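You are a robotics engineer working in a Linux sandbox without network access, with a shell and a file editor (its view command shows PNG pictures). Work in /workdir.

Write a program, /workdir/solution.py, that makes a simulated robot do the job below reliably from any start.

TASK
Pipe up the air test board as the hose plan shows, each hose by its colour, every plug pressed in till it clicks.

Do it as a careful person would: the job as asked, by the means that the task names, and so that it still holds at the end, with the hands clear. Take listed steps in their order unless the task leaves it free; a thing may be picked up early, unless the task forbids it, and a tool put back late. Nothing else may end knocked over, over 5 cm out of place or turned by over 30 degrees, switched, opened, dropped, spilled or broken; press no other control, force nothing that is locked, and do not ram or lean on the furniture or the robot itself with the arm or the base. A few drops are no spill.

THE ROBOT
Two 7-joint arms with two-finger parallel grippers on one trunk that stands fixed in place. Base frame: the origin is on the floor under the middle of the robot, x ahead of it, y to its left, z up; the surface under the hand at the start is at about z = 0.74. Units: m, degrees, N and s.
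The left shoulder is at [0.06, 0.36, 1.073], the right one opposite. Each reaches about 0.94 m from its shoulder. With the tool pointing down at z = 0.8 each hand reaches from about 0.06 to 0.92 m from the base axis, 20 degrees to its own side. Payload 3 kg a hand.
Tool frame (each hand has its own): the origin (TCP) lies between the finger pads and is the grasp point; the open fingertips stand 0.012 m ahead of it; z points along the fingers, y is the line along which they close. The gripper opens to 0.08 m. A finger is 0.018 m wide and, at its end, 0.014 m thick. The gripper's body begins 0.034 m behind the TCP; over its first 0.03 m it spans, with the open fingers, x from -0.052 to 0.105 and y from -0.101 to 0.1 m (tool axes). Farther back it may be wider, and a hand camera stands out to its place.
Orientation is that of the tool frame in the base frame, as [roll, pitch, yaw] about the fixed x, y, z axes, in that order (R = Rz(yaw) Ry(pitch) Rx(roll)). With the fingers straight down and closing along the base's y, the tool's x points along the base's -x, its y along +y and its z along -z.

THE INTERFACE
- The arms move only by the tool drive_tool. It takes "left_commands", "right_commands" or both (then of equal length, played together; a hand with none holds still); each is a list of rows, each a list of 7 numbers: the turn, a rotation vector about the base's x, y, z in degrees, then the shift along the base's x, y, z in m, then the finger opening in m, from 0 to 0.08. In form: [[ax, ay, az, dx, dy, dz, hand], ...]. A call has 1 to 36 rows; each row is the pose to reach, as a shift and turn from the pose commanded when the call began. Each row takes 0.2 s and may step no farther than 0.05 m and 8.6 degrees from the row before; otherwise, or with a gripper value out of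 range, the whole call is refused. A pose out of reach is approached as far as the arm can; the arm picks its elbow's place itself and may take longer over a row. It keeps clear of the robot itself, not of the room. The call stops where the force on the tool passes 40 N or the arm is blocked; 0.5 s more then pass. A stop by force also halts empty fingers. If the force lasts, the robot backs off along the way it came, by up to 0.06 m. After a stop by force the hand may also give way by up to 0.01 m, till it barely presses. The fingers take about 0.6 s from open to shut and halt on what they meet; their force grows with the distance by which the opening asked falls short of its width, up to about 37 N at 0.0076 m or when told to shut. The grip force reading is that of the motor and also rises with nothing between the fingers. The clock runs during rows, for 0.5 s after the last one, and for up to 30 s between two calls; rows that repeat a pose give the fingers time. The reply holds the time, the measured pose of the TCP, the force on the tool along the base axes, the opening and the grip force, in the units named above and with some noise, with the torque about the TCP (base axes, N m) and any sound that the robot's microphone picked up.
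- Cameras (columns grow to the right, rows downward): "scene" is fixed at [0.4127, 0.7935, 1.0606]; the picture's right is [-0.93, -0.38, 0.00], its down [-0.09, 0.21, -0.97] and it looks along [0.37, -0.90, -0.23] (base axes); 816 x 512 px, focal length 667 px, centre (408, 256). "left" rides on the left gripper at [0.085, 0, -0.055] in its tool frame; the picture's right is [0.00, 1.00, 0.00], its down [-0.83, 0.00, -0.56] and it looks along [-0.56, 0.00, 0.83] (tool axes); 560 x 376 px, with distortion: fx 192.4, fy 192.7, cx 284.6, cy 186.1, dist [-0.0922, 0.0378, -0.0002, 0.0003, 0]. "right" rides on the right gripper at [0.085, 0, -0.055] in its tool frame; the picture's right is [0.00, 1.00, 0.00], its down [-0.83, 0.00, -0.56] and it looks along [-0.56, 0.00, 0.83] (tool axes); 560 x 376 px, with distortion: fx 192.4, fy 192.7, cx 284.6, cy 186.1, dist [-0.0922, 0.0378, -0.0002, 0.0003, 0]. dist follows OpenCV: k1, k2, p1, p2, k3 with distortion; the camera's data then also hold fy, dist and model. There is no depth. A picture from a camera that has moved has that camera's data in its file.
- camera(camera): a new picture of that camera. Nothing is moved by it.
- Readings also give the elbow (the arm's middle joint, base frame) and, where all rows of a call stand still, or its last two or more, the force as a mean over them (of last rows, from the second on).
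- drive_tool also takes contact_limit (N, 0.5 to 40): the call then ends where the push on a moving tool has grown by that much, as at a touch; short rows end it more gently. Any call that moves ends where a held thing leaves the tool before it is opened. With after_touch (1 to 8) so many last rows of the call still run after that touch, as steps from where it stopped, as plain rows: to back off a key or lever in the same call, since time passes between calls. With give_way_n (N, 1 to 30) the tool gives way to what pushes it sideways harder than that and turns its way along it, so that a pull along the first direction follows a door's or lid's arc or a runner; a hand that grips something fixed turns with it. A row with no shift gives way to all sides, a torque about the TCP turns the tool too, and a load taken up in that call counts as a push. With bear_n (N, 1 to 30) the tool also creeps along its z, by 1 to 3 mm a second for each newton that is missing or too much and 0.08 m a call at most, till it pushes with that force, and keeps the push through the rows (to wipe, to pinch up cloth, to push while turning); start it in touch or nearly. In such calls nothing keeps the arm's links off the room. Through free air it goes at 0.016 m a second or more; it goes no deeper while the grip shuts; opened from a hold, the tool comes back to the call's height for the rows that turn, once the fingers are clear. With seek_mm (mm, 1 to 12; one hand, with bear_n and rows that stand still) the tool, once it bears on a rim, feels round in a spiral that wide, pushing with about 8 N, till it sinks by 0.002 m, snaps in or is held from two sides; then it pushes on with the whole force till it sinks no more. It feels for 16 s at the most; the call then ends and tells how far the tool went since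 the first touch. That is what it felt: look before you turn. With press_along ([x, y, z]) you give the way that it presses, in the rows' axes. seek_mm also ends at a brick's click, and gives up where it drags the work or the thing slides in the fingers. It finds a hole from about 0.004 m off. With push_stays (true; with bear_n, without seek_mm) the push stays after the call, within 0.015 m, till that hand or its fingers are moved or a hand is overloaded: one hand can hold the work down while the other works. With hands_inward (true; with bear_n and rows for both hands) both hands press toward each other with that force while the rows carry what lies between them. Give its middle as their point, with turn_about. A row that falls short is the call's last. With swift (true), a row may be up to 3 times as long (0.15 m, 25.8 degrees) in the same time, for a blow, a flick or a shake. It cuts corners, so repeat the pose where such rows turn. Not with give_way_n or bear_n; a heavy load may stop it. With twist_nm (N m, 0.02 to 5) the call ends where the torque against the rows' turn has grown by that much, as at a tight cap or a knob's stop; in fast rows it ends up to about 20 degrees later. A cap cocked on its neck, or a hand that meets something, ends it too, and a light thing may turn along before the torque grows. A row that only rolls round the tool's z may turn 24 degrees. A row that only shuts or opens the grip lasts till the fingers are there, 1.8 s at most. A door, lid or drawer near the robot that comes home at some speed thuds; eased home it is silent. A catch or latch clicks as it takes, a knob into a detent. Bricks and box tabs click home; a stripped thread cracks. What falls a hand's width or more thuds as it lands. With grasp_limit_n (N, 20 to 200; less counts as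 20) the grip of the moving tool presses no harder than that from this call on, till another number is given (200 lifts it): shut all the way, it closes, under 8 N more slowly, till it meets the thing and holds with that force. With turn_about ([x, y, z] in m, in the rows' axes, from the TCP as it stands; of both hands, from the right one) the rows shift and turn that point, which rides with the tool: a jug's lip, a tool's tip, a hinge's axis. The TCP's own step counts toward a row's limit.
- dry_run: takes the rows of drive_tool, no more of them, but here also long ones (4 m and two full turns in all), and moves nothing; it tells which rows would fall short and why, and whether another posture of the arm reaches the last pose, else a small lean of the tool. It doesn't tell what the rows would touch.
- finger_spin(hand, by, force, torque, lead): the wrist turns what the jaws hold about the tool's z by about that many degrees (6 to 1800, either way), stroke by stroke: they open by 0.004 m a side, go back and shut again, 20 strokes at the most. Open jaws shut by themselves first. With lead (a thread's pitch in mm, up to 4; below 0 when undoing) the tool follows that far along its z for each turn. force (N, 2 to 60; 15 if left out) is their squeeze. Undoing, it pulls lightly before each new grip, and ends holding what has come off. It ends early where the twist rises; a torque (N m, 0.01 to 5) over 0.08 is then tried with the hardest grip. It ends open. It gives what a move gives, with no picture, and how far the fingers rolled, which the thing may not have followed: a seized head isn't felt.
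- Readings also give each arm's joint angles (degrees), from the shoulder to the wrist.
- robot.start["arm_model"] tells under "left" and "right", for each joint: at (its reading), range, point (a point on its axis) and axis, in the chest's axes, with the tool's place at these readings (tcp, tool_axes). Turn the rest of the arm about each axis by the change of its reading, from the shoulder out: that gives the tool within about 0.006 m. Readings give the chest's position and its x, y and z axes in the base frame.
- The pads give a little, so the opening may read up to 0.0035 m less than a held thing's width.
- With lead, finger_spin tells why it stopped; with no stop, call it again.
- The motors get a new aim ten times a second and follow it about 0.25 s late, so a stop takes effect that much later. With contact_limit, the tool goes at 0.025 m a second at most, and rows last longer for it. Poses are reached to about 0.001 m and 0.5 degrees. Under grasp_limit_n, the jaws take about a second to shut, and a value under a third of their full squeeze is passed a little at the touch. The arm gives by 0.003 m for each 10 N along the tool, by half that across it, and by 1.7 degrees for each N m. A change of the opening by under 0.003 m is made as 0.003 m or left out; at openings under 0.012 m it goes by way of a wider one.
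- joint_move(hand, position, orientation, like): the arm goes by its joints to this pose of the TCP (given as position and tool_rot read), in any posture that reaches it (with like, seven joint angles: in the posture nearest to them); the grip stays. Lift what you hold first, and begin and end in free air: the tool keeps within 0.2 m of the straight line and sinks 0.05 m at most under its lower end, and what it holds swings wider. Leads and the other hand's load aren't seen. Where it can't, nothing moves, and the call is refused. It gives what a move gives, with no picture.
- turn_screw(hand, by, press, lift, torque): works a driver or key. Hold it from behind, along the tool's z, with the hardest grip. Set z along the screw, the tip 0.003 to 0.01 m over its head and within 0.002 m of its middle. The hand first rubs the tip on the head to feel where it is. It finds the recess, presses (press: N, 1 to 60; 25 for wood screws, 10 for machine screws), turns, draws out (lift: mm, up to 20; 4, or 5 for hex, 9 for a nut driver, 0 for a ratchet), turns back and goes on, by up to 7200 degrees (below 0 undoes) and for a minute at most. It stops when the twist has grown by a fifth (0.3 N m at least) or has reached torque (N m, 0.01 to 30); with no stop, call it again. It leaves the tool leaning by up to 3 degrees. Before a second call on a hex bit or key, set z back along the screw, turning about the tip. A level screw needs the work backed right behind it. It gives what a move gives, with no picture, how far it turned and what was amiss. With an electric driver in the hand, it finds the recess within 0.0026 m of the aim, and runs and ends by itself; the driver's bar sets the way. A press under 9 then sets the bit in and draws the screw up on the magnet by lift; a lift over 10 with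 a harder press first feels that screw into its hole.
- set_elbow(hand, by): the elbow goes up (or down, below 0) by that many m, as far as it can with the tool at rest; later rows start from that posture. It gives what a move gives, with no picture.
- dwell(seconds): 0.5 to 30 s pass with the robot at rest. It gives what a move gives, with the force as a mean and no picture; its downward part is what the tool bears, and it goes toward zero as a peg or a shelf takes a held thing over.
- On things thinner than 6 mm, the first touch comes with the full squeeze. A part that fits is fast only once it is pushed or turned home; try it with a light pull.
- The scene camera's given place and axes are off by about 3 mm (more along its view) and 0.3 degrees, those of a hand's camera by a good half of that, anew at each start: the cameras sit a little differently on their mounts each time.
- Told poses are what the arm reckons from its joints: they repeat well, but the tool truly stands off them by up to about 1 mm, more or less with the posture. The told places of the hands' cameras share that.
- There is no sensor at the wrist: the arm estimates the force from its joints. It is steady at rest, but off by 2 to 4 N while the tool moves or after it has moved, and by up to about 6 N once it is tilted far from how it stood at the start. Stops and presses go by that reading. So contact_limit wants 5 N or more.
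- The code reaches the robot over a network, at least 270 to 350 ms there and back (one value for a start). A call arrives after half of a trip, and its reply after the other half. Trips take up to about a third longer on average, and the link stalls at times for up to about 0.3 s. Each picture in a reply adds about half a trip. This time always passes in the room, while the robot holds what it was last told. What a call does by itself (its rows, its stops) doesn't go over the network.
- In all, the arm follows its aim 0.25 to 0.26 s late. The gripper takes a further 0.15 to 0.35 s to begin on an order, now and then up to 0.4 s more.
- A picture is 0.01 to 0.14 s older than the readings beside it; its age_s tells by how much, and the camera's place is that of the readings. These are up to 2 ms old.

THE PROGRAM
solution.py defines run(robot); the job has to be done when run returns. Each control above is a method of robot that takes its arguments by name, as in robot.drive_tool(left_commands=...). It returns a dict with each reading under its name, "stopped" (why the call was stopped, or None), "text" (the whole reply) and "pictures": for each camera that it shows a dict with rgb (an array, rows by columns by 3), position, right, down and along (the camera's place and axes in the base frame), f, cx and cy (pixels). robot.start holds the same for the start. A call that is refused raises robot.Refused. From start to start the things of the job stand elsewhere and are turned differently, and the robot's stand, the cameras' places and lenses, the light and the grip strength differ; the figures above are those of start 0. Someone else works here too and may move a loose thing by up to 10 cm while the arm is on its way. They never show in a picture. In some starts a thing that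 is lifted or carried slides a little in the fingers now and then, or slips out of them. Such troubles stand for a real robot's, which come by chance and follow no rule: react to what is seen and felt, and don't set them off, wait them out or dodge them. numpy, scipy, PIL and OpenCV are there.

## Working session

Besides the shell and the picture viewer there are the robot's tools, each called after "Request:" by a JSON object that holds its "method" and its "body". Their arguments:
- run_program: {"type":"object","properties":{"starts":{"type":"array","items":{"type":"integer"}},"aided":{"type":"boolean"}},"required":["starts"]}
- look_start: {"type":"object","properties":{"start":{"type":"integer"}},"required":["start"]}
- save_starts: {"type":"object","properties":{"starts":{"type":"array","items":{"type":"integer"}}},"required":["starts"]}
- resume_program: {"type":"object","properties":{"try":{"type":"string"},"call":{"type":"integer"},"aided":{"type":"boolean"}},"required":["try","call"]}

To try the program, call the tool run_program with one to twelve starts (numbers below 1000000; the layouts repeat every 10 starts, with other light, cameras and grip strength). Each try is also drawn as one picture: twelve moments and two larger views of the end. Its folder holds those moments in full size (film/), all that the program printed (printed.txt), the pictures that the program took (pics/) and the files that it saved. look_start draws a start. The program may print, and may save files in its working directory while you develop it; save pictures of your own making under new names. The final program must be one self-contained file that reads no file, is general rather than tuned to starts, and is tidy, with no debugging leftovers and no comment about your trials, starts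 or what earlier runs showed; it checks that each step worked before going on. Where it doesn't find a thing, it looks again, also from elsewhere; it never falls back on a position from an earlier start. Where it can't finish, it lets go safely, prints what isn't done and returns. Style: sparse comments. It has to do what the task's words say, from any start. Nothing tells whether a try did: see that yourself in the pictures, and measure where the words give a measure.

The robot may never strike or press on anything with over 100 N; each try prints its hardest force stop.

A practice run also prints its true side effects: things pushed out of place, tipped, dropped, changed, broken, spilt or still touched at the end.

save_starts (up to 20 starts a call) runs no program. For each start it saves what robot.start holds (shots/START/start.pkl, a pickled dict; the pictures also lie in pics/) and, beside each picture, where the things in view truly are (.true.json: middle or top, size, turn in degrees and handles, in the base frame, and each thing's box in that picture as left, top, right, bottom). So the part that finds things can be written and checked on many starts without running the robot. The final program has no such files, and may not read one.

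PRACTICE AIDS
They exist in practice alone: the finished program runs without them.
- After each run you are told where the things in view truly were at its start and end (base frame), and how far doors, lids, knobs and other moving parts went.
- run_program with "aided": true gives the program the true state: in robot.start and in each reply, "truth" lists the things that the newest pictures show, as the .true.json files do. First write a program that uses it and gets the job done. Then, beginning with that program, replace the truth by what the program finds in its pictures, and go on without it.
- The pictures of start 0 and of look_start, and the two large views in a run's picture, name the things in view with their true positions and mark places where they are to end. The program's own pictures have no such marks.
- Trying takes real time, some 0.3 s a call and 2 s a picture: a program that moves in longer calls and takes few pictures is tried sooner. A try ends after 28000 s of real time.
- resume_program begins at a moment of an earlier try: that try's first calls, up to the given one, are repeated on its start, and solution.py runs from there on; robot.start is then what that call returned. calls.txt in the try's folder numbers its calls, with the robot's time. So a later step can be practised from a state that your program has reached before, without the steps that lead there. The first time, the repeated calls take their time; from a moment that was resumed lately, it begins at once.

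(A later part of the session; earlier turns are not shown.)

```bash
cd /workdir && wc -l src/*.py && cat src/a_geometry.py && cat src/c_motion.py
```

```text
  155 src/a_geometry.py
  329 src/b_vision.py
  210 src/c_motion.py
  470 src/d_job.py
 1164 total
"""Pipe up the air test board.

One hand lifts a hose by a plug, the other catches the plug that dangles, and each presses its
plug home: first the valve end, then the cylinder end.

A pose is (x, y, z, yaw, lean): the fingers close level, and point `lean` degrees from straight
down toward the heading `yaw`. A held plug stands upright when the lean equals its grip angle.
"""
import contextlib
import functools
import itertools
import re
from collections import Counter, namedtuple

import cv2
import numpy as np
from scipy.optimize import least_squares
from scipy.spatial.transform import Rotation

HANDS = ("left", "right")
OTHER = {"left": "right", "right": "left"}
SIDE = {"left": 1, "right": -1}
COLOURS = ("blue", "yellow", "red")
X, Y, Z = np.eye(3)
MM = 0.001
TABLE = 0.74

# The board's make, in mm from the mouth of port 1 B.
PORT_HEIGHT = 0.058
PORTS = {
    "1 A": (42, 0), "2 A": (42, -56), "3 A": (42, -112),
    "1 B": (0, 0), "2 B": (0, -56), "3 B": (0, -112),
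    "GATE OUT": (148, 140), "SLIDE OUT": (148, 20), "PUSHER OUT": (148, -100),
    "GATE BACK": (148, 98), "SLIDE BACK": (148, -22), "PUSHER BACK": (148, -142),
    "AIR": (20, 136), "P": (20, 66),
}
PLATE = (-48, 201, -192, 177, -58, -47)
ANVIL = (-13, 41, 46, 84, -58, -9)
BLOCKS = (
    PLATE, ANVIL, (-35, 55, -131, 22, -58, -9), (-25, 60, 110, 157, -58, -8),
    (121, 162, -178, 156, -58, -9),
)
SHEET = (0, 302, -211, 211, -150, 0)

# The plug's make, along its axis from the middle: tip, and the barrel's rims with their radii.
TIP = 0.0235
RIMS = ((0.0095, 0.0061), (0.0084, 0.007), (-0.0145, 0.007), (-0.0171, 0.005))
SEAT = 0.010
GRIP = np.array([-0.001, 0, 0.012])
FINGERTIP = np.array([0.009, 0, 0.012])
HANG = {"blue": 0.26, "yellow": 0.26, "red": 0.145}
LOOSE = 0.024

Plug = namedtuple("Plug", "at axis score")


class Trouble(Exception):
    """A step did not work out."""


class OutOfReach(Trouble):
    """A hand fell short of its pose."""


def unit(v):
    return v / np.linalg.norm(v, axis=-1, keepdims=True)


def heading(yaw):
    return np.array([np.cos(np.radians(yaw)), np.sin(np.radians(yaw)), 0.0])


def yaw_of(v):
    return np.degrees(np.arctan2(v[1], v[0]))


def turned(vector):
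    return cv2.Rodrigues(np.asarray(vector, float))[0]


def turn_of(matrix):
    return Rotation.from_matrix(matrix).as_rotvec()


def pose(at, yaw, lean):
    return np.array([*at, yaw, lean], float)


def shifted(p, by):
    return p + np.r_[by, 0, 0]


def axes_of(p):
    lean = np.radians(p[4])
    z = heading(p[3]) * np.sin(lean) - Z * np.cos(lean)
    y = heading(p[3] + 90)
    return np.stack([np.cross(y, z), y, z], 1)


def carrying(point, at, yaw, lean):
    """The pose that brings a point of the tool to a place."""
    p = pose(at, yaw, lean)
    return shifted(p, -axes_of(p) @ point)


def leaning(p, lean):
    return np.r_[p[:4], lean]


def wound(hand, yaw):
    """The heading as the wrist of that hand can wind to it."""
    return SIDE[hand] * ((SIDE[hand] * yaw + 150) % 360 - 150)


def grip_axis(angle):
    return np.array([np.sin(np.radians(angle)), 0.0, np.cos(np.radians(angle))])


def grip_angle(plug):
    return np.degrees(np.arctan2(plug.axis[0], plug.axis[2]))


def tip_of(plug):
    return plug.at + TIP * plug.axis


def grid(origin, across, up, us, vs):
    return origin + us[:, None, None] * across + vs[None, :, None] * up


class Board:
    def __init__(self, x, y, z, yaw, tilt=0):
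        self.origin = np.array([x, y, z])
        self.yaw = yaw
        self.axes = turned(Z * np.radians(yaw)) @ turned(-Y * np.radians(tilt))

    def at(self, x, y, z=0):
        return self.origin + self.axes @ np.array([x, y, z]) * MM

    def port(self, name):
        return self.at(*PORTS[name])

    def local(self, points):
        return (points - self.origin) @ self.axes / MM


class Sign(Board):
    """The hose plan, a drawing of the board on a leaning sheet; the origin is its foot."""

    def __init__(self, x, y, yaw):
        super().__init__(x, y, TABLE + 0.002, yaw, 60)

    def port(self, name):
        return self.at(*(PORTS[name] * np.array([0.9, 1.072]) + [92.7, 5.9]))


class Arm:
    """The arm's kinematics, to tell beforehand which poses it reaches."""

    def __init__(self, start, hand):
        model, chest = start["arm_model"][hand], np.array(start["chest position"])
        self.zero, self.limits = np.radians(model["at"]), np.radians(model["range"])
        self.points, self.axes = np.array(model["point"]) + chest, unit(np.array(model["axis"]))
        u, _, v = np.linalg.svd(np.array(model["tool_axes"]).T)
        self.tool = np.array(model["tcp"]) + chest, u @ v
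        self.home = pose((0.58, 0.46 * SIDE[hand], 1.03), 0, 0)
        self.posture = self.follow(self.zero, steps([pose(self.tool[0], 0, 0), self.home]))

    def forward(self, joints):
        turn, shift, points, axes = np.eye(3), np.zeros(3), [], []
        for point, axis, angle in zip(self.points, self.axes, joints - self.zero):
            points.append(turn @ point + shift)
            axes.append(turn @ axis)
            turn = turn @ turned(axis * angle)
            shift = points[-1] - turn @ point
        at = turn @ self.tool[0] + shift
        return at, turn @ self.tool[1], np.vstack([np.cross(axes, at - np.array(points)).T, np.transpose(axes)])

    def follow(self, joints, path):
        """The joint angles at the end of the path; None if it leads out of reach."""
        low, high = self.limits.T + np.radians([[3], [-3]])
        low[3] = np.radians(40)
        for p in path:
            for _ in range(4):
                at, axes, slope = self.forward(joints)
                error = np.r_[p[:3] - at, cv2.Rodrigues(axes_of(p) @ axes.T)[0].ravel()]
                change = np.zeros(7)
                for _ in range(2):
                    free = slope * ((joints + change).clip(low, high) == joints + change)
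                    change = (joints + change).clip(low, high) - joints
                    change += free.T @ np.linalg.solve(free @ free.T + 1e-4 * np.eye(6), error - slope @ change)
                joints = (joints + change).clip(low, high)
            if np.linalg.norm(error) > 0.004:
                return None
        return joints

    def reaches(self, *poses):
        return self.follow(self.posture, steps([self.home, *poses], 0.05, 10)) is not None

    def eased(self, p):
        """The pose with a lean at which the wrist travels easily."""
        return leaning(p, np.clip(15 + 220 * (np.linalg.norm((p[:3] - self.points[0])[:2]) - 0.74), 15, 45))


def span_of(a, b, step, turn):
    return max(np.linalg.norm(b[:3] - a[:3]) / step, np.linalg.norm(b[3:] - a[3:]) / turn)


def steps(poses, step=0.02, turn=5):
    path = []
    for a, b in zip(poses, poses[1:]):
        count = max(1, int(np.ceil(span_of(a, b, step, turn))))
        path += [a + (b - a) * k / count for k in range(1, count + 1)]
    return path


@functools.lru_cache
def hand_shell(opening):
    """Points on the hand's surface, in the tool's axes."""
    points = []
    for box in hand_boxes(opening):
        pitch = 3.5 if box[1] < 11 and box[0] > -11 else 7 if box[4] > -100 else 14
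        lines = [np.linspace(a, b, int((b - a) / pitch) + 2) for a, b in box.reshape(3, 2)]
        cells = np.stack(np.meshgrid(*lines), -1).reshape(-1, 3)
        points.append(cells[np.any((cells == box[::2]) | (cells == box[1::2]), 1)])
    for a, b in (((75, -58), (93, -46)), ((93, -46), (109, -66)), ((109, -66), (92, -80)), ((75, -58), (30, -90))):
        points += [[(x, y, z) for y in (-12.5, -6, 0, 6, 12.5)] for x, z in np.linspace(a, b, 7)]
    return np.concatenate(points) * MM


def box_gap(points, boxes):
    """Least distance of the points from the boxes; below 0 inside."""
    boxes = np.array(boxes, float)
    out = np.maximum(boxes[:, ::2] - points[:, None], points[:, None] - boxes[:, 1::2])
    return np.min(np.linalg.norm(out.clip(0), axis=2) + out.max(2).clip(None, 0))


def hands_gap(*hands):
    """Least distance in mm between two hands, each given as (pose, opening)."""
    hands = [(p, round(max(opening, 0.013), 3)) for p, opening in hands]
    return min(box_gap((hand_shell(mine)[::3] @ axes_of(p).T + p[:3] - q[:3]) @ axes_of(q) / MM,
                       [*hand_boxes(theirs), (30, 109, -13, 13, -95, -46)])
               for (p, mine), (q, theirs) in itertools.permutations(hands))


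class Hands:
    """Both hands: their commanded poses, what they hold, and their cameras."""

    def __init__(self, robot):
        self.robot, self.reading = robot, robot.start
        self.arms = {h: Arm(robot.start, h) for h in HANDS}
        self.aim = {h: self.measured(h) for h in HANDS}
        self.opening = {h: min(0.08, self.width(h)) for h in HANDS}
        self.held = dict.fromkeys(HANDS)
        self.heard = Counter()
        self.errors = {h: np.zeros(6) for h in HANDS}

    def measured(self, hand):
        axes = Rotation.from_euler("xyz", self.reading[hand + "_tool_rot"], degrees=True).as_matrix()
        return np.array(self.reading[hand + "_position"]), axes

    def width(self, hand):
        return self.reading[hand + "_grip_width"]

    def force(self, hand):
        return np.array(self.reading[hand + "_contact_force"])

    def joints(self, hand):
        return np.radians(self.reading[hand + "_joint angles"])

    def pose(self, hand):
        at, axes = self.aim[hand]
        yaw = wound(hand, yaw_of(np.cross(axes[:, 1], Z)))
        return pose(at, yaw, np.degrees(np.arctan2(axes[:, 2] @ heading(yaw), -axes[2, 2])))

    def resync(self, hand):
        """After a stop the arm's aim is only roughly known: take it from where the hand rests."""
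        (at, axes), (aim, aim_axes) = self.measured(hand), self.aim[hand]
        if np.linalg.norm(at - aim) > 0.0016 or np.linalg.norm(turn_of(axes @ aim_axes.T)) > 0.02:
            self.aim[hand] = at, axes

    def look(self, hand):
        picture = self.robot.camera(camera=hand)["pictures"][hand]
        self.resync(hand)
        blinds = [(*self.measured(h), self.width(h)) for h in HANDS]
        return View(picture, hand, blinds).correct(self.errors[hand])

    def move(self, *legs):
        """Run the legs one after the other. A leg maps hands to poses, and may give `step` (m a row),
        `smooth`, `grip` (hand: opening) and `wait` (rows at its end)."""
        now, grips, rows = {h: self.pose(h) for h in HANDS}, dict(self.opening), []
        used = [h for h in HANDS if any(h in leg or h in leg.get("grip", ()) for leg in legs)]
        for leg in legs:
            grips = {**grips, **leg.get("grip", {})}
            to = {h: leg.get(h, now[h]) for h in used}
            span = max(span_of(now[h], to[h], leg.get("step", 0.04), 7) for h in used)
            smooth = leg.get("smooth", False)
            count = max(1, int(np.ceil(span * (1.5 if smooth else 1))))
            for k in [*range(1, count + 1), *[count] * leg.get("wait", 0)]:
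                share = 3 * (k / count) ** 2 - 2 * (k / count) ** 3 if smooth else k / count
                rows.append({h: (now[h] + (to[h] - now[h]) * share, grips[h]) for h in used})
            now.update(to)
        self.check_path(rows)
        while rows:
            rows = self.send(rows)

    def check_path(self, rows):
        hands = {h: (self.pose(h), self.opening[h]) for h in HANDS}
        least = min(5, hands_gap(*hands.values()) - 1)
        for row in rows:
            hands.update(row)
            if hands_gap(*hands.values()) < least:
                raise OutOfReach("the hands would meet")

    def send(self, rows):
        """Drive as many of the rows as fit in one call, and give back the rest."""
        commands = {h: [np.zeros(7)] for h in rows[0]}
        count = 0
        for row in rows[:36]:
            new = {h: np.r_[np.degrees(turn_of(axes_of(p) @ self.aim[h][1].T)), p[:3] - self.aim[h][0], grip]
                   for h, (p, grip) in row.items()}
            if count and any(np.linalg.norm((new[h] - commands[h][-1])[:3]) > 8.4 for h in row):
                break
            for h in row:
                commands[h].append(new[h])
            count += 1
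        self.take(self.robot.drive_tool(**{h + "_commands": np.array(c[1:]).tolist() for h, c in commands.items()}))
        stopped, short = self.reading["stopped"], []
        for h, (p, grip) in rows[count - 1].items():
            if "out of reach" in self.reading["text"] and np.linalg.norm(self.measured(h)[0] - p[:3]) > 0.002:
                short.append(h)
            self.aim[h] = self.measured(h) if stopped or h in short else (p[:3], axes_of(p))
            self.opening[h] = 0.0 if self.held[h] else min(0.08, self.width(h)) if stopped else grip
        self.check_grips()
        if stopped:
            raise Trouble(stopped)
        if short:
            raise OutOfReach(f"the {short[0]} hand fell short")
        return rows[count:]

    def take(self, reading):
        self.reading = reading
        for line in reading["text"].split("\n"):
            if line.startswith("heard"):
                self.heard.update(re.findall(r"\w+", line))

    def check_grips(self):
        """A grip with score 0 still holds the hose, but not squarely by a plug."""
        before = dict(self.held)
        for h, grip in before.items():
            if grip and self.width(h) < 0.0012:
                self.held[h] = None
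            elif grip and grip.score and not 0.0105 < self.width(h) < 0.015:
                self.held[h] = grip._replace(score=0)
        if any(self.held[h] is not before[h] for h in HANDS):
            raise Trouble("a plug slipped in the fingers")

    def unwind(self, hand):
        """With the hand at home, bring the elbow and wrist back to their usual posture."""
        arm = self.arms[hand]
        if np.abs(self.joints(hand) - arm.posture).max() > np.radians(12):
            self.take(self.robot.joint_move(hand=hand, position=arm.home[:3].tolist(), orientation=[180, 0, 180],
                                            like=np.degrees(arm.posture).tolist()))
            self.aim[hand] = self.measured(hand)
```

```bash
cd /workdir && cat src/d_job.py
```

```text
class Job:
    def __init__(self, robot):
        self.hands = Hands(robot)
        self.arms, self.held, self.move = self.hands.arms, self.hands.held, self.hands.move
        self.board = self.sign = self.link = self.unlatched = None
        self.plan, self.seated = [], set()

    def room(self, p, opening=LOOSE, ports=None):
        """Least distance in mm of a hand from the table, the board, the sign and the plugs in these ports."""
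        points = p[:3] + hand_shell(opening) @ axes_of(p).T
        plugs = [(x - r, x + r, y - r, y + r, -9, top)
                 for x, y in map(PORTS.get, self.seated if ports is None else ports) for r, top in ((7, 27), (3, 42))]
        return min(box_gap(self.board.local(points), [*BLOCKS, *plugs]), box_gap(self.sign.local(points), [SHEET]),
                   (points[:, 2].min() - TABLE) / MM + 6)

    def go_home(self, *hands):
        now = {h: self.hands.pose(h) for h in hands}
        now = {h: p for h, p in now.items() if span_of(p, self.arms[h].home, 0.005, 2) > 1}
        if now:
            self.move({h: leaning(shifted(p, Z * max(0, 1.0 - p[2]) + 0.07 * SIDE[h] * Y), min(p[4], self.arms[h].eased(p)[4]))
                       for h, p in now.items()},
                      {h: self.arms[h].home for h in now})
        for h in now:
            self.hands.unwind(h)

    def look_round(self, x, y, z, yaw, lean, opening=0.08):
        poses = {h: pose(self.board.at(x, SIDE[h] * y - 7, z), self.board.yaw + SIDE[h] * yaw, lean) for h in HANDS}
        used = [h for h in HANDS if self.arms[h].reaches(leaning(poses[h], min(lean, 15)), poses[h])]
        if used:
            self.move({**{h: poses[h] for h in used}, "grip": dict.fromkeys(used, opening), "wait": 1})
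        return [self.hands.look(h) for h in used]

    def survey(self):
        """Find the board, true up the hand cameras on it, and read the plan."""
        hands = self.hands
        self.board = spot_board([View(picture) for picture in hands.robot.start["pictures"].values()])
        for dx, dy, dz in ((0, 0, 0), (-30, 30, 40), (20, 10, 20)):
            above = self.look_round(60 + dx, 135 + dy, 135 + dz, 0, 5)
            self.board = spot_board(above) if above else self.board
            ahead = self.look_round(100 + dx, 135 + dy, 165 + dz, -10, 45)
            self.go_home(*HANDS)
            aside = self.look_round(50 + dx, 350 + dy, 120 + dz, 90, -34)
            board, errors = self.board, hands.errors
            for reach in (0.007, 0.003):
                board, errors, matches = adjust(above + ahead + aside, board, errors, reach)
            if matches >= 18 and ahead:
                self.board, hands.errors = board, errors
                self.sign = spot_sign(ahead, board)
                self.plan = read_plan(ahead, self.sign)
                if 2 * len(self.plan) == len(PORTS):
                    return
        raise Trouble("the board and its plan could not be made out")

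    def grasps(self, hand, view, colour, plug):
        """Ways to take a lying plug, or failing that its hose: (cost, pose, opening, grip)."""
        clutter = np.max([view.purity(c) for c in COLOURS], 0)
        across = np.cross(Z, plug.axis)
        for lean, back, price in ((-45, 0, 0), (-20, 0, 30), (0, 0, 30), (0, 0.05, 45), (0, 0.07, 47), (0, 0.09, 49)):
            at = plug.at - (back or 0.004) * plug.axis
            if back:
                line = np.r_[at[:2], TABLE + 0.003] + np.arange(-10, 11)[:, None] * MM * across
                on = view.sample(view.purity(colour), line) > 0.5
                if not 2 < on.sum() < 10:
                    continue
                at = line[on].mean(0)
            for twist, aside in itertools.product((0,) if back else range(-30, 31, 10), (0, 0.002, -0.002)):
                yaw = wound(hand, yaw_of(-plug.axis) + twist)
                opening = 0.013 if back else round(0.022 + 0.0002 * abs(twist), 3)
                height = 0.0015 + 0.012 * np.cos(np.radians(lean)) - 0.009 * np.sin(np.radians(lean))
                middle = at + aside * across
                p = pose(np.r_[middle[:2], TABLE + height] - heading(yaw) * lean * 0.004 / 45, yaw, lean)
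                finger = opening / 2 + np.arange(0, 15) * MM
                marks = grid(middle, heading(yaw), heading(yaw + 90), np.arange(-11, 16) * MM, np.r_[finger, -finger])
                crowd = np.mean(view.sample(clutter, marks) > 0.65)
                cost = price + 0.2 * abs(twist) + 500 * abs(aside) + 250 * crowd + 10 * abs(at[0] - 0.7)
                yield cost, p, opening, Plug(GRIP, grip_axis(90 + lean), 0 if back else 1)

    def best_grasp(self, choices):
        """The cheapest of (cost, pose, opening, grip, hand, ...) that has room and is in reach."""
        for choice in sorted(choices, key=lambda c: c[0]):
            p, opening, hand = choice[1], choice[2], choice[4]
            if self.room(p, opening) > 5 and self.arms[hand].reaches(shifted(p, 0.1 * Z), p):
                return choice
        return None

    def fetch(self, links):
        """Pick a hose for one of these links off the table."""
        self.link = links[0]
        for x, y, z in ((60, 410, 150), (-20, 350, 190), (110, 480, 190), (60, 270, 190)):
            choices = []
            for view in self.look_round(x, y, z, 90, -34):
                for rank, colour in enumerate(dict.fromkeys(link[0] for link in links)):
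                    for plug in lying_plugs(view, colour, view.at, 0.35):
                        extra = 12 * rank + 25 * (1 - uncovered(view, colour, plug))
                        choices += [(cost + extra, *rest, view.hand, colour, plug)
                                    for cost, *rest in self.grasps(view.hand, view, colour, plug)]
            choice = self.best_grasp(choices)
            if choice:
                break
        else:
            raise Trouble(f"no {links[0][0]} hose was found in reach")
        _, p, opening, _, hand, colour, plug = choice
        self.link = next(link for link in links if link[0] == colour)
        self.go_home(OTHER[hand])
        for _ in range(3):
            self.move({hand: shifted(p, 0.06 * Z), "grip": {hand: opening + 0.008}, "wait": 1})
            view = self.hands.look(hand)
            near = [q for q in lying_plugs(view, colour, plug.at, 0.1) if np.linalg.norm(q.at - plug.at) < 0.012]
            choice = self.best_grasp((*way, hand) for q in near for way in self.grasps(hand, view, colour, q))
            if not choice:
                raise Trouble(f"the {colour} hose is not where it lay")
            steady, (_, p, opening, grip, _), plug = span_of(p, choice[1], 0.008, 12) < 1, choice, near[0]
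            if steady:
                break
        self.move({hand: shifted(p, 0.025 * Z), "grip": {hand: opening}, "wait": 1}, {hand: p, "step": 0.008, "wait": 1})
        self.close(hand, grip)

    def close(self, hand, grip):
        self.move({"grip": {hand: 0.0}, "wait": 3})
        width = self.hands.width(hand)
        if not (0.0105 < width < 0.015 if grip.score else 0.0012 < width < 0.007):
            self.move({"grip": {hand: LOOSE}, "wait": 2})
            raise Trouble(f"the {hand} hand missed its plug")
        self.held[hand] = grip

    def station(self, hand):
        """Where a hand holds up the hose so that the free plug hangs beside the board."""
        side = SIDE[hand]
        low = np.array([0.67, side * min(0.27, side * self.board.at(0, side * 290)[1]), 0.93])
        lean = min(45, grip_angle(self.held[hand]))
        return pose(low + HANG[self.link[0]] * Z - 0.045 * heading(-70 * side), -70 * side, lean), low

    def catch(self, hand):
        """Hang the hose from the other hand, and take the free plug with this one."""
        holder, colour = OTHER[hand], self.link[0]
        high, low = self.station(holder)
        yaw, now = 50 * SIDE[holder], self.hands.pose(holder)
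        if span_of(now, high, 0.01, 3) > 1:
            self.go_home(hand)
            up = shifted(now, 0.1 * Z)
            middle = pose(np.r_[(now[:2] + high[:2]) / 2, max(up[2], high[2] - 0.12)], (now[3] + high[3]) / 2, 0)
            self.move({holder: up, "step": 0.025}, {holder: middle, "step": 0.03},
                      {holder: leaning(high, 10), "step": 0.03}, {holder: high, "smooth": True})
        for aside, back in ((0.08, 0.09), (0.11, 0.14), (0.03, 0.14)):
            p = shifted(carrying(GRIP, low, yaw, 47), 0.04 * Z - back * heading(yaw) + aside * heading(yaw - 90 * SIDE[holder]))
            self.move({hand: self.arms[hand].eased(p), "grip": {hand: 0.05}}, {hand: p, "wait": 4})
            first = self.hands.look(hand)
            found = hanging_plugs(first, colour, low, 0.11)
            if found:
                break
        else:
            raise Trouble(f"the free {colour} plug was not seen")
        plug = min(found, key=lambda q: q.at[2])
        upright = firmness(np.eye(3), (0.02, 0.02, 0.02)), firmness(np.eye(3), (0.06, 0.06, 0.06))
        self.move({hand: shifted(carrying(GRIP, plug.at, yaw, 47), -0.05 * heading(yaw)), "wait": 2})
        last = None
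        for _ in range(6):
            second = self.hands.look(hand)
            found = hanging_plugs(second, colour, plug.at, 0.05)
            if found and last and np.linalg.norm(np.cross(found[0].at - last[0].at, unit(plug.at - second.at))) < 0.0008:
                break
            last = found
            self.move({"grip": {hand: 0.05}, "wait": 2})
        if not found:
            raise Trouble(f"the free {colour} plug was lost from sight")
        plug = fit_plug([first, second], colour, found[0], *upright)
        plug = plug if plug.score > 0.7 else found[0]
        self.move({hand: carrying(GRIP, plug.at, yaw, 47), "step": 0.015, "grip": {hand: 0.036}, "wait": 1})
        self.close(hand, Plug(GRIP, grip_axis(47), 1))

    def abreast(self, at):
        half = 0.06 if self.link[0] == "red" else 0.08
        return {h: pose(at + half * SIDE[h] * Y, -80 * SIDE[h], 15) for h in HANDS}

    def let_go(self, hand):
        """Let this hand's end of the hose hang from the other hand."""
        high, _ = self.station(OTHER[hand])
        now = [self.hands.pose(h) for h in HANDS]
        apart = self.abreast(np.r_[0.68, (now[0][1] + now[1][1]) / 2, 1.03])
        if abs(now[0][2] - now[1][2]) < 0.13:
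            self.move(apart, {OTHER[hand]: leaning(high, 15),
                              hand: apart[hand] + np.r_[high[:3] - apart[OTHER[hand]][:3] - 0.03 * Z, 0, 0]})
        self.held[hand] = None
        p = self.hands.pose(hand)
        self.move({"grip": {hand: 0.05}, "wait": 4}, {hand: shifted(p, -0.1 * heading(p[3]))}, {OTHER[hand]: high})

    def beside(self, hand, work, at):
        """The pose in which the other hand waits and watches while this one works at a place."""
        other, side = OTHER[hand], -SIDE[hand]
        if self.held[other] and self.link[0] == "red":
            offset, yaw, lean = (0.07, 0.045, 0.095), 95, 25
        elif self.held[other] or self.board.local(at)[0] < 100:
            offset, yaw, lean = (0.07, 0.12, 0.12), 80, 32
        else:
            offset, yaw, lean = (-0.06, 0.13, 0.12), 60, 32
        p = pose(at + self.board.axes @ (np.array(offset) * [1, side, 1]), self.board.yaw - side * yaw, lean)
        opening, gap = (0.0, 12) if self.held[other] else (0.08, 30)
        while min(hands_gap((p, opening), (shifted(work, up * Z), LOOSE)) for up in (0, 0.025)) < gap:
            p = shifted(p, 0.005 * side * Y)
        return p

    def bring(self, hand, p, at):
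        """Bring a hand from above to a pose near a place; the other hand goes along or goes home."""
        other, arm = OTHER[hand], self.arms[hand]
        now = {h: self.hands.pose(h) for h in HANDS}
        goal = {hand: p, other: self.beside(hand, p, at)} if self.held[other] else {hand: p}
        if span_of(now[hand], p, 0.02, 14) < 1:
            return self.move({**goal, "step": 0.02, "wait": 1})
        level = at[2] + (0.1 if self.seated & set(self.link) else 0.15)
        over = np.r_[p[:2], max(level, p[2]), p[3:]]
        if not self.held[other]:
            self.go_home(other)
            start = np.r_[now[hand][:2], max(level, now[hand][2]), now[hand][3:]]
            legs = [{hand: start}, {hand: arm.eased(start)}, {hand: arm.eased(over), "step": 0.03}]
        else:
            if span_of(now[hand], p, 0.25, 45) < 1 and now[other][2] < 1.05:
                legs = [{h: shifted(now[h], max(0, level - now[hand][2]) * Z) for h in HANDS}]
            else:
                legs = [self.abreast(np.r_[0.68, (now[hand][1] + now[other][1] + at[1]) / 3, 1.03])]
            legs.append({hand: arm.eased(over), other: shifted(goal[other], (over[2] - p[2]) * Z + 0.015 * SIDE[other] * Y)})
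        self.move(*legs, {hand: over}, {**goal, "step": 0.025, "wait": 1})

    def watch(self, hand, at):
        """Bring the free hand's camera to where it sees this hand's plug from the side."""
        other = OTHER[hand]
        p = self.beside(hand, self.hands.pose(hand), at)
        if not self.held[other] and span_of(self.hands.pose(other), p, 0.03, 10) > 1:
            with contextlib.suppress(OutOfReach):
                self.move({other: leaning(shifted(p, 0.06 * Z + 0.07 * SIDE[other] * Y), 15), "grip": {other: 0.08}},
                          {other: p, "wait": 1})

    def port_yaw(self, hand, name, plug):
        """The heading with the most room at the port, or None if this grip leaves none."""
        options, inward = [], -SIDE[hand] * (40 if self.link[0] == "red" else 10)
        for yaw in range(-40, 41, 5):
            p = carrying(plug.at, self.board.port(name) + SEAT * Z, self.board.yaw + yaw, grip_angle(plug))
            room = self.room(p, LOOSE, {*self.seated, *self.link[1:]} - {name})
            if room > 4:
                options.append((min(room, 12) - 0.08 * abs(yaw - inward), p))
        for _, p in sorted(options, key=lambda o: -o[0]):
            if self.arms[hand].reaches(self.arms[hand].eased(shifted(p, 0.15 * Z)), shifted(p, 0.11 * Z), p):
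                return p[3]
        return None

    def pivot(self, hand):
        """Swing the plug into line with the fingers by pushing its stem against a block."""
        plug, board, angle = self.held[hand], self.board, 14
        swung = Plug(plug.at + 0.0105 * (grip_axis(angle) - plug.axis), grip_axis(angle), plug.score)
        face, middle, top = ANVIL[1], PORTS["P"][1], ANVIL[5]
        start = carrying(tip_of(plug), board.at(face + 8, middle, top - 8), board.yaw, 10)
        end = carrying(tip_of(swung), board.at(face + 1.5, middle, top - 8), board.yaw, 10)
        self.bring(hand, shifted(start, 0.035 * Z), board.at(face, middle))
        self.move({hand: start, "step": 0.012}, {hand: end, "step": 0.004, "wait": 2},
                  {hand: shifted(end, 0.008 * board.axes[:, 0])}, {hand: shifted(end, 0.04 * Z + 0.008 * board.axes[:, 0])})
        self.held[hand] = swung

    def measure(self, hand, name):
        """See how the plug sits in the fingers, against the port mouths round it."""
        colour, port, plug = self.link[0], self.board.port(name), self.held[hand]
        views = [anchor(self.hands.look(h), self.board, PORTS.keys() - self.seated, port) for h in HANDS]
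        at, axes = self.hands.measured(hand)
        firm = firmness(axes.T, (0.003, 0.001, 0.003)), firmness(axes.T, (0.12, 0.02, 0.12))
        fits = []
        for slide, swing in itertools.product((0, 0.005, -0.005), (0, 18, -18)):
            axis = grip_axis(grip_angle(plug) + swing)
            guess = Plug(at + axes @ (plug.at + (0.0105 + slide) * axis - 0.0105 * plug.axis), axes @ axis, 0)
            fits.append(fit_plug(views, colour, guess, *firm))
            if fits[0].score > 0.8:
                break
        fit = max(fits, key=lambda f: f.score - 0.08 * (f is not fits[0]))
        if fit.score > 0.45:
            self.held[hand] = Plug((fit.at - at) @ axes, fit.axis @ axes, fit.score)
        return fit.score > 0.45

    def insert(self, hand, name):
        port = self.board.port(name)
        for _ in range(4):
            plug = self.held[hand]
            yaw = self.port_yaw(hand, name, plug)
            if yaw is None and grip_angle(plug) > 24 and all(self.held.values()):
                self.pivot(hand)
                continue
            if yaw is None:
                break
            self.bring(hand, carrying(tip_of(plug), port + 0.025 * Z, yaw, grip_angle(plug)), port)
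            self.watch(hand, port)
            self.measure(hand, name)
            if abs(grip_angle(self.held[hand]) - grip_angle(plug)) < 7:
                self.enter(hand, name, yaw)
                return self.press(hand, name)
        self.held[hand] = self.held[hand]._replace(score=0)
        raise Trouble(f"this grip does not suit port {name}")

    def depth(self, hand, name):
        at, axes = self.hands.measured(hand)
        return (self.board.port(name) - at - axes @ tip_of(self.held[hand]))[2]

    def enter(self, hand, name, yaw):
        """Feel for the mouth with the plug's tip."""
        plug, port = self.held[hand], self.board.port(name)
        for ahead, aside in ((0, 0), (2, 0), (-2, 0), (0, 2), (0, -2), (4, 0), (-4, 0), (2, 2), (-2, 2), (2, -2), (-2, -2)):
            mouth = carrying(tip_of(plug), port + MM * (ahead * heading(yaw) + aside * heading(yaw + 90)), yaw, grip_angle(plug))
            self.move({hand: shifted(mouth, 0.004 * Z), "step": 0.01, "wait": 1},
                      {hand: shifted(mouth, -0.009 * Z), "step": 0.004, "wait": 1})
            if self.depth(hand, name) > 0.0035:
                return
            self.move({hand: shifted(mouth, 0.004 * Z), "step": 0.01})
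        raise Trouble(f"the mouth of port {name} was not found")

    def push(self, hand, start, *forces):
        """Push straight down, harder by stages, and tell whether it clicked.

        The arm yields outward under the load, so it aims inward."""
        hands = self.hands
        way = -Z - 0.2 * unit((start[:3] - self.arms[hand].points[0]) * [1, 1, 0])
        clicks, reach = hands.heard["snap"], 0.0155
        for force in (*forces, 0):
            self.move({hand: shifted(start, reach * way), "step": 0.004, "wait": 2})
            if hands.heard["snap"] > clicks:
                break
            reach += np.clip((force - hands.force(hand)[2]) / 1500, 0, 0.005)
        return hands.heard["snap"] > clicks

    def play(self, hand, p):
        """How far the hand goes to and fro sideways; a plug in its port holds it."""
        side, ends = heading(p[3] + 90), []
        for way in (1, -1):
            self.move({hand: shifted(p, 0.0035 * way * side), "wait": 2})
            ends.append(self.hands.measured(hand)[0] @ side)
        self.move({hand: p})
        return ends[0] - ends[1]

    def press(self, hand, name):
        """Press an entered plug home by its barrel, or else with the fingertips on its shoulder."""
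        hands, port = self.hands, self.board.port(name)

        def slack():
            return np.r_[hands.measured(hand)[0], hands.pose(hand)[3:]]

        def release():
            self.move({hand: slack(), "step": 0.006}, {"grip": {hand: LOOSE}, "wait": 4})

        start = np.r_[slack()[:2], hands.pose(hand)[2:]]
        clicked = self.push(hand, start, 26)
        if not clicked and self.play(hand, shifted(slack(), 0.001 * Z)) > 0.0055:
            raise Trouble(f"the plug went beside port {name}")
        self.seated.add(name)
        self.held[hand], self.unlatched = None, None if clicked else name
        release()
        if not clicked:
            start = carrying(FINGERTIP, port + (TIP - RIMS[-1][0] - 0.0085) * Z, *start[3:])
            self.move({hand: start, "step": 0.008, "wait": 1}, {"grip": {hand: 0.0}, "wait": 4})
            if self.push(hand, start, 28, 32, 35):
                self.unlatched = None
            release()
        p = hands.pose(hand)
        back = -axes_of(p)[:, 2]
        self.move({hand: shifted(p, 0.04 * back), "step": 0.012}, {hand: shifted(p, 0.1 * back + 0.02 * Z), "step": 0.02})
        if self.unlatched:
            raise Trouble(f"the plug did not click into {name}")

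    def unplug(self, name):
        """Take a plug out again, to get hold of its hose."""
        hand, port = self.hand_for(name), self.board.port(name)
        hand = OTHER[hand] if self.held[hand] else hand
        ways = [(self.port_yaw(hand, name, Plug(GRIP, grip_axis(angle), 1)), angle) for angle in (47, 30, 14)]
        yaw, angle = next(((yaw, angle) for yaw, angle in ways if yaw is not None), (self.board.yaw, 14))
        p = carrying(GRIP, port + (SEAT + 0.002) * Z, yaw, angle)
        self.move({"grip": {hand: LOOSE}})
        self.bring(hand, shifted(p, -0.045 * axes_of(p)[:, 2]), port)
        self.move({hand: p, "step": 0.01, "wait": 1})
        try:
            self.close(hand, Plug(GRIP + 0.002 * grip_axis(angle), grip_axis(angle), 1))
        finally:
            self.seated.remove(name)
            self.unlatched = None
        self.move({hand: shifted(p, 0.03 * Z), "step": 0.004}, {hand: shifted(p, 0.05 * Z)})

    def inspect(self):
        """Look the board over, and strike off each port that stands open."""
        self.hands.heard["pop"] = 0
        self.go_home(*HANDS)
        for view in self.look_round(70, 135, 175, 0, 5) + self.look_round(80, 150, 175, -70, 20):
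            self.seated -= find_mouths(view, self.board, self.seated, 0.002).keys()
        self.go_home(*HANDS)

    def lay_down(self):
        """Put the held hose out of the hands."""
        holders = [h for h in HANDS if self.held[h]]
        if len(holders) == 2:
            self.let_go(holders.pop())
        for hand in holders:
            p = self.hands.pose(hand)
            if self.seated & set(self.link):
                self.move({hand: np.r_[p[:2], self.board.origin[2] + 0.08, p[3:]]})
            else:
                high, low = self.station(hand)
                p = pose((0.66, low[1] + 0.15 * SIDE[hand], TABLE + 0.04), 0, 0)
                self.move({hand: leaning(high, 10)}, {hand: np.r_[0.8, p[1], high[2], 0, 0]}, {hand: p, "step": 0.025})
            self.held[hand] = None
            self.move({"grip": {hand: 0.05}, "wait": 4})

    def back_off(self):
        """Lift the hands clear of the work."""
        now = {h: self.hands.pose(h) for h in HANDS}
        rise = max(0, self.board.origin[2] + 0.08 - min(p[2] for p in now.values()))
        self.move({"grip": {h: max(LOOSE, self.hands.opening[h]) for h in HANDS if not self.held[h]}, "wait": 3},
                  {**{h: shifted(p, rise * Z) for h, p in now.items()}, "step": 0.015})
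        if not all(self.held.values()):
            self.go_home(*[h for h in HANDS if not self.held[h]])

    def hand_for(self, name):
        """The far port takes the hand whose shoulder is nearer to it, the near port the other."""
        _, near, far = self.link
        lead = self.board.port(far)[1] - (self.board.port(near)[1] if PORTS[far][0] == PORTS[near][0] else 0)
        hand = "left" if lead > 0 else "right"
        return hand if name == far else OTHER[hand]

    def step(self, todo):
        holders = [h for h in HANDS if self.held[h]]
        rough = [h for h in holders if not self.held[h].score]
        if not holders and self.hands.heard["pop"]:
            return self.inspect()
        if not holders:
            self.link = next((link for link in todo if self.seated & set(link)), None)
        if not self.link:
            return self.fetch([link for link in todo if link[0] == "blue" or not any(
                other[0] != link[0] and (link[0] == "red" or other[1][0] == link[1][0]) for other in todo if other[0] != "red")])
        placed = [name for name in self.link[1:] if name in self.seated]
        if self.unlatched or placed and (rough or not holders):
            self.unplug(self.unlatched or placed[0])
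        elif placed:
            self.insert(holders[0], next(name for name in self.link[1:] if name not in placed))
            self.go_home(*HANDS)
            if not self.todo():
                self.inspect()
        elif len(holders) == 1:
            self.catch(OTHER[holders[0]])
        elif rough:
            self.let_go(rough[0])
        else:
            _, near, far = self.link
            hand = self.hand_for(far)
            if grip_angle(self.held[hand]) > 24 and self.port_yaw(hand, far, self.held[hand]) is None:
                self.pivot(hand)
            self.insert(OTHER[hand], near)

    def todo(self):
        return [link for link in self.plan if self.unlatched in link or not self.seated >= set(link[1:])]

    def work(self):
        self.survey()
        troubles = Counter()
        while todo := [link for link in self.todo() if troubles[link] < 9]:
            try:
                self.step(todo)
            except Trouble as trouble:
                print(f"{trouble}; trying again")
                troubles[self.link] += 1
                with contextlib.suppress(Trouble):
                    self.back_off()
                    if troubles[self.link] % 3 == 0:
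                        self.lay_down()
                        self.back_off()


def run(robot):
    Job(robot).work()
```

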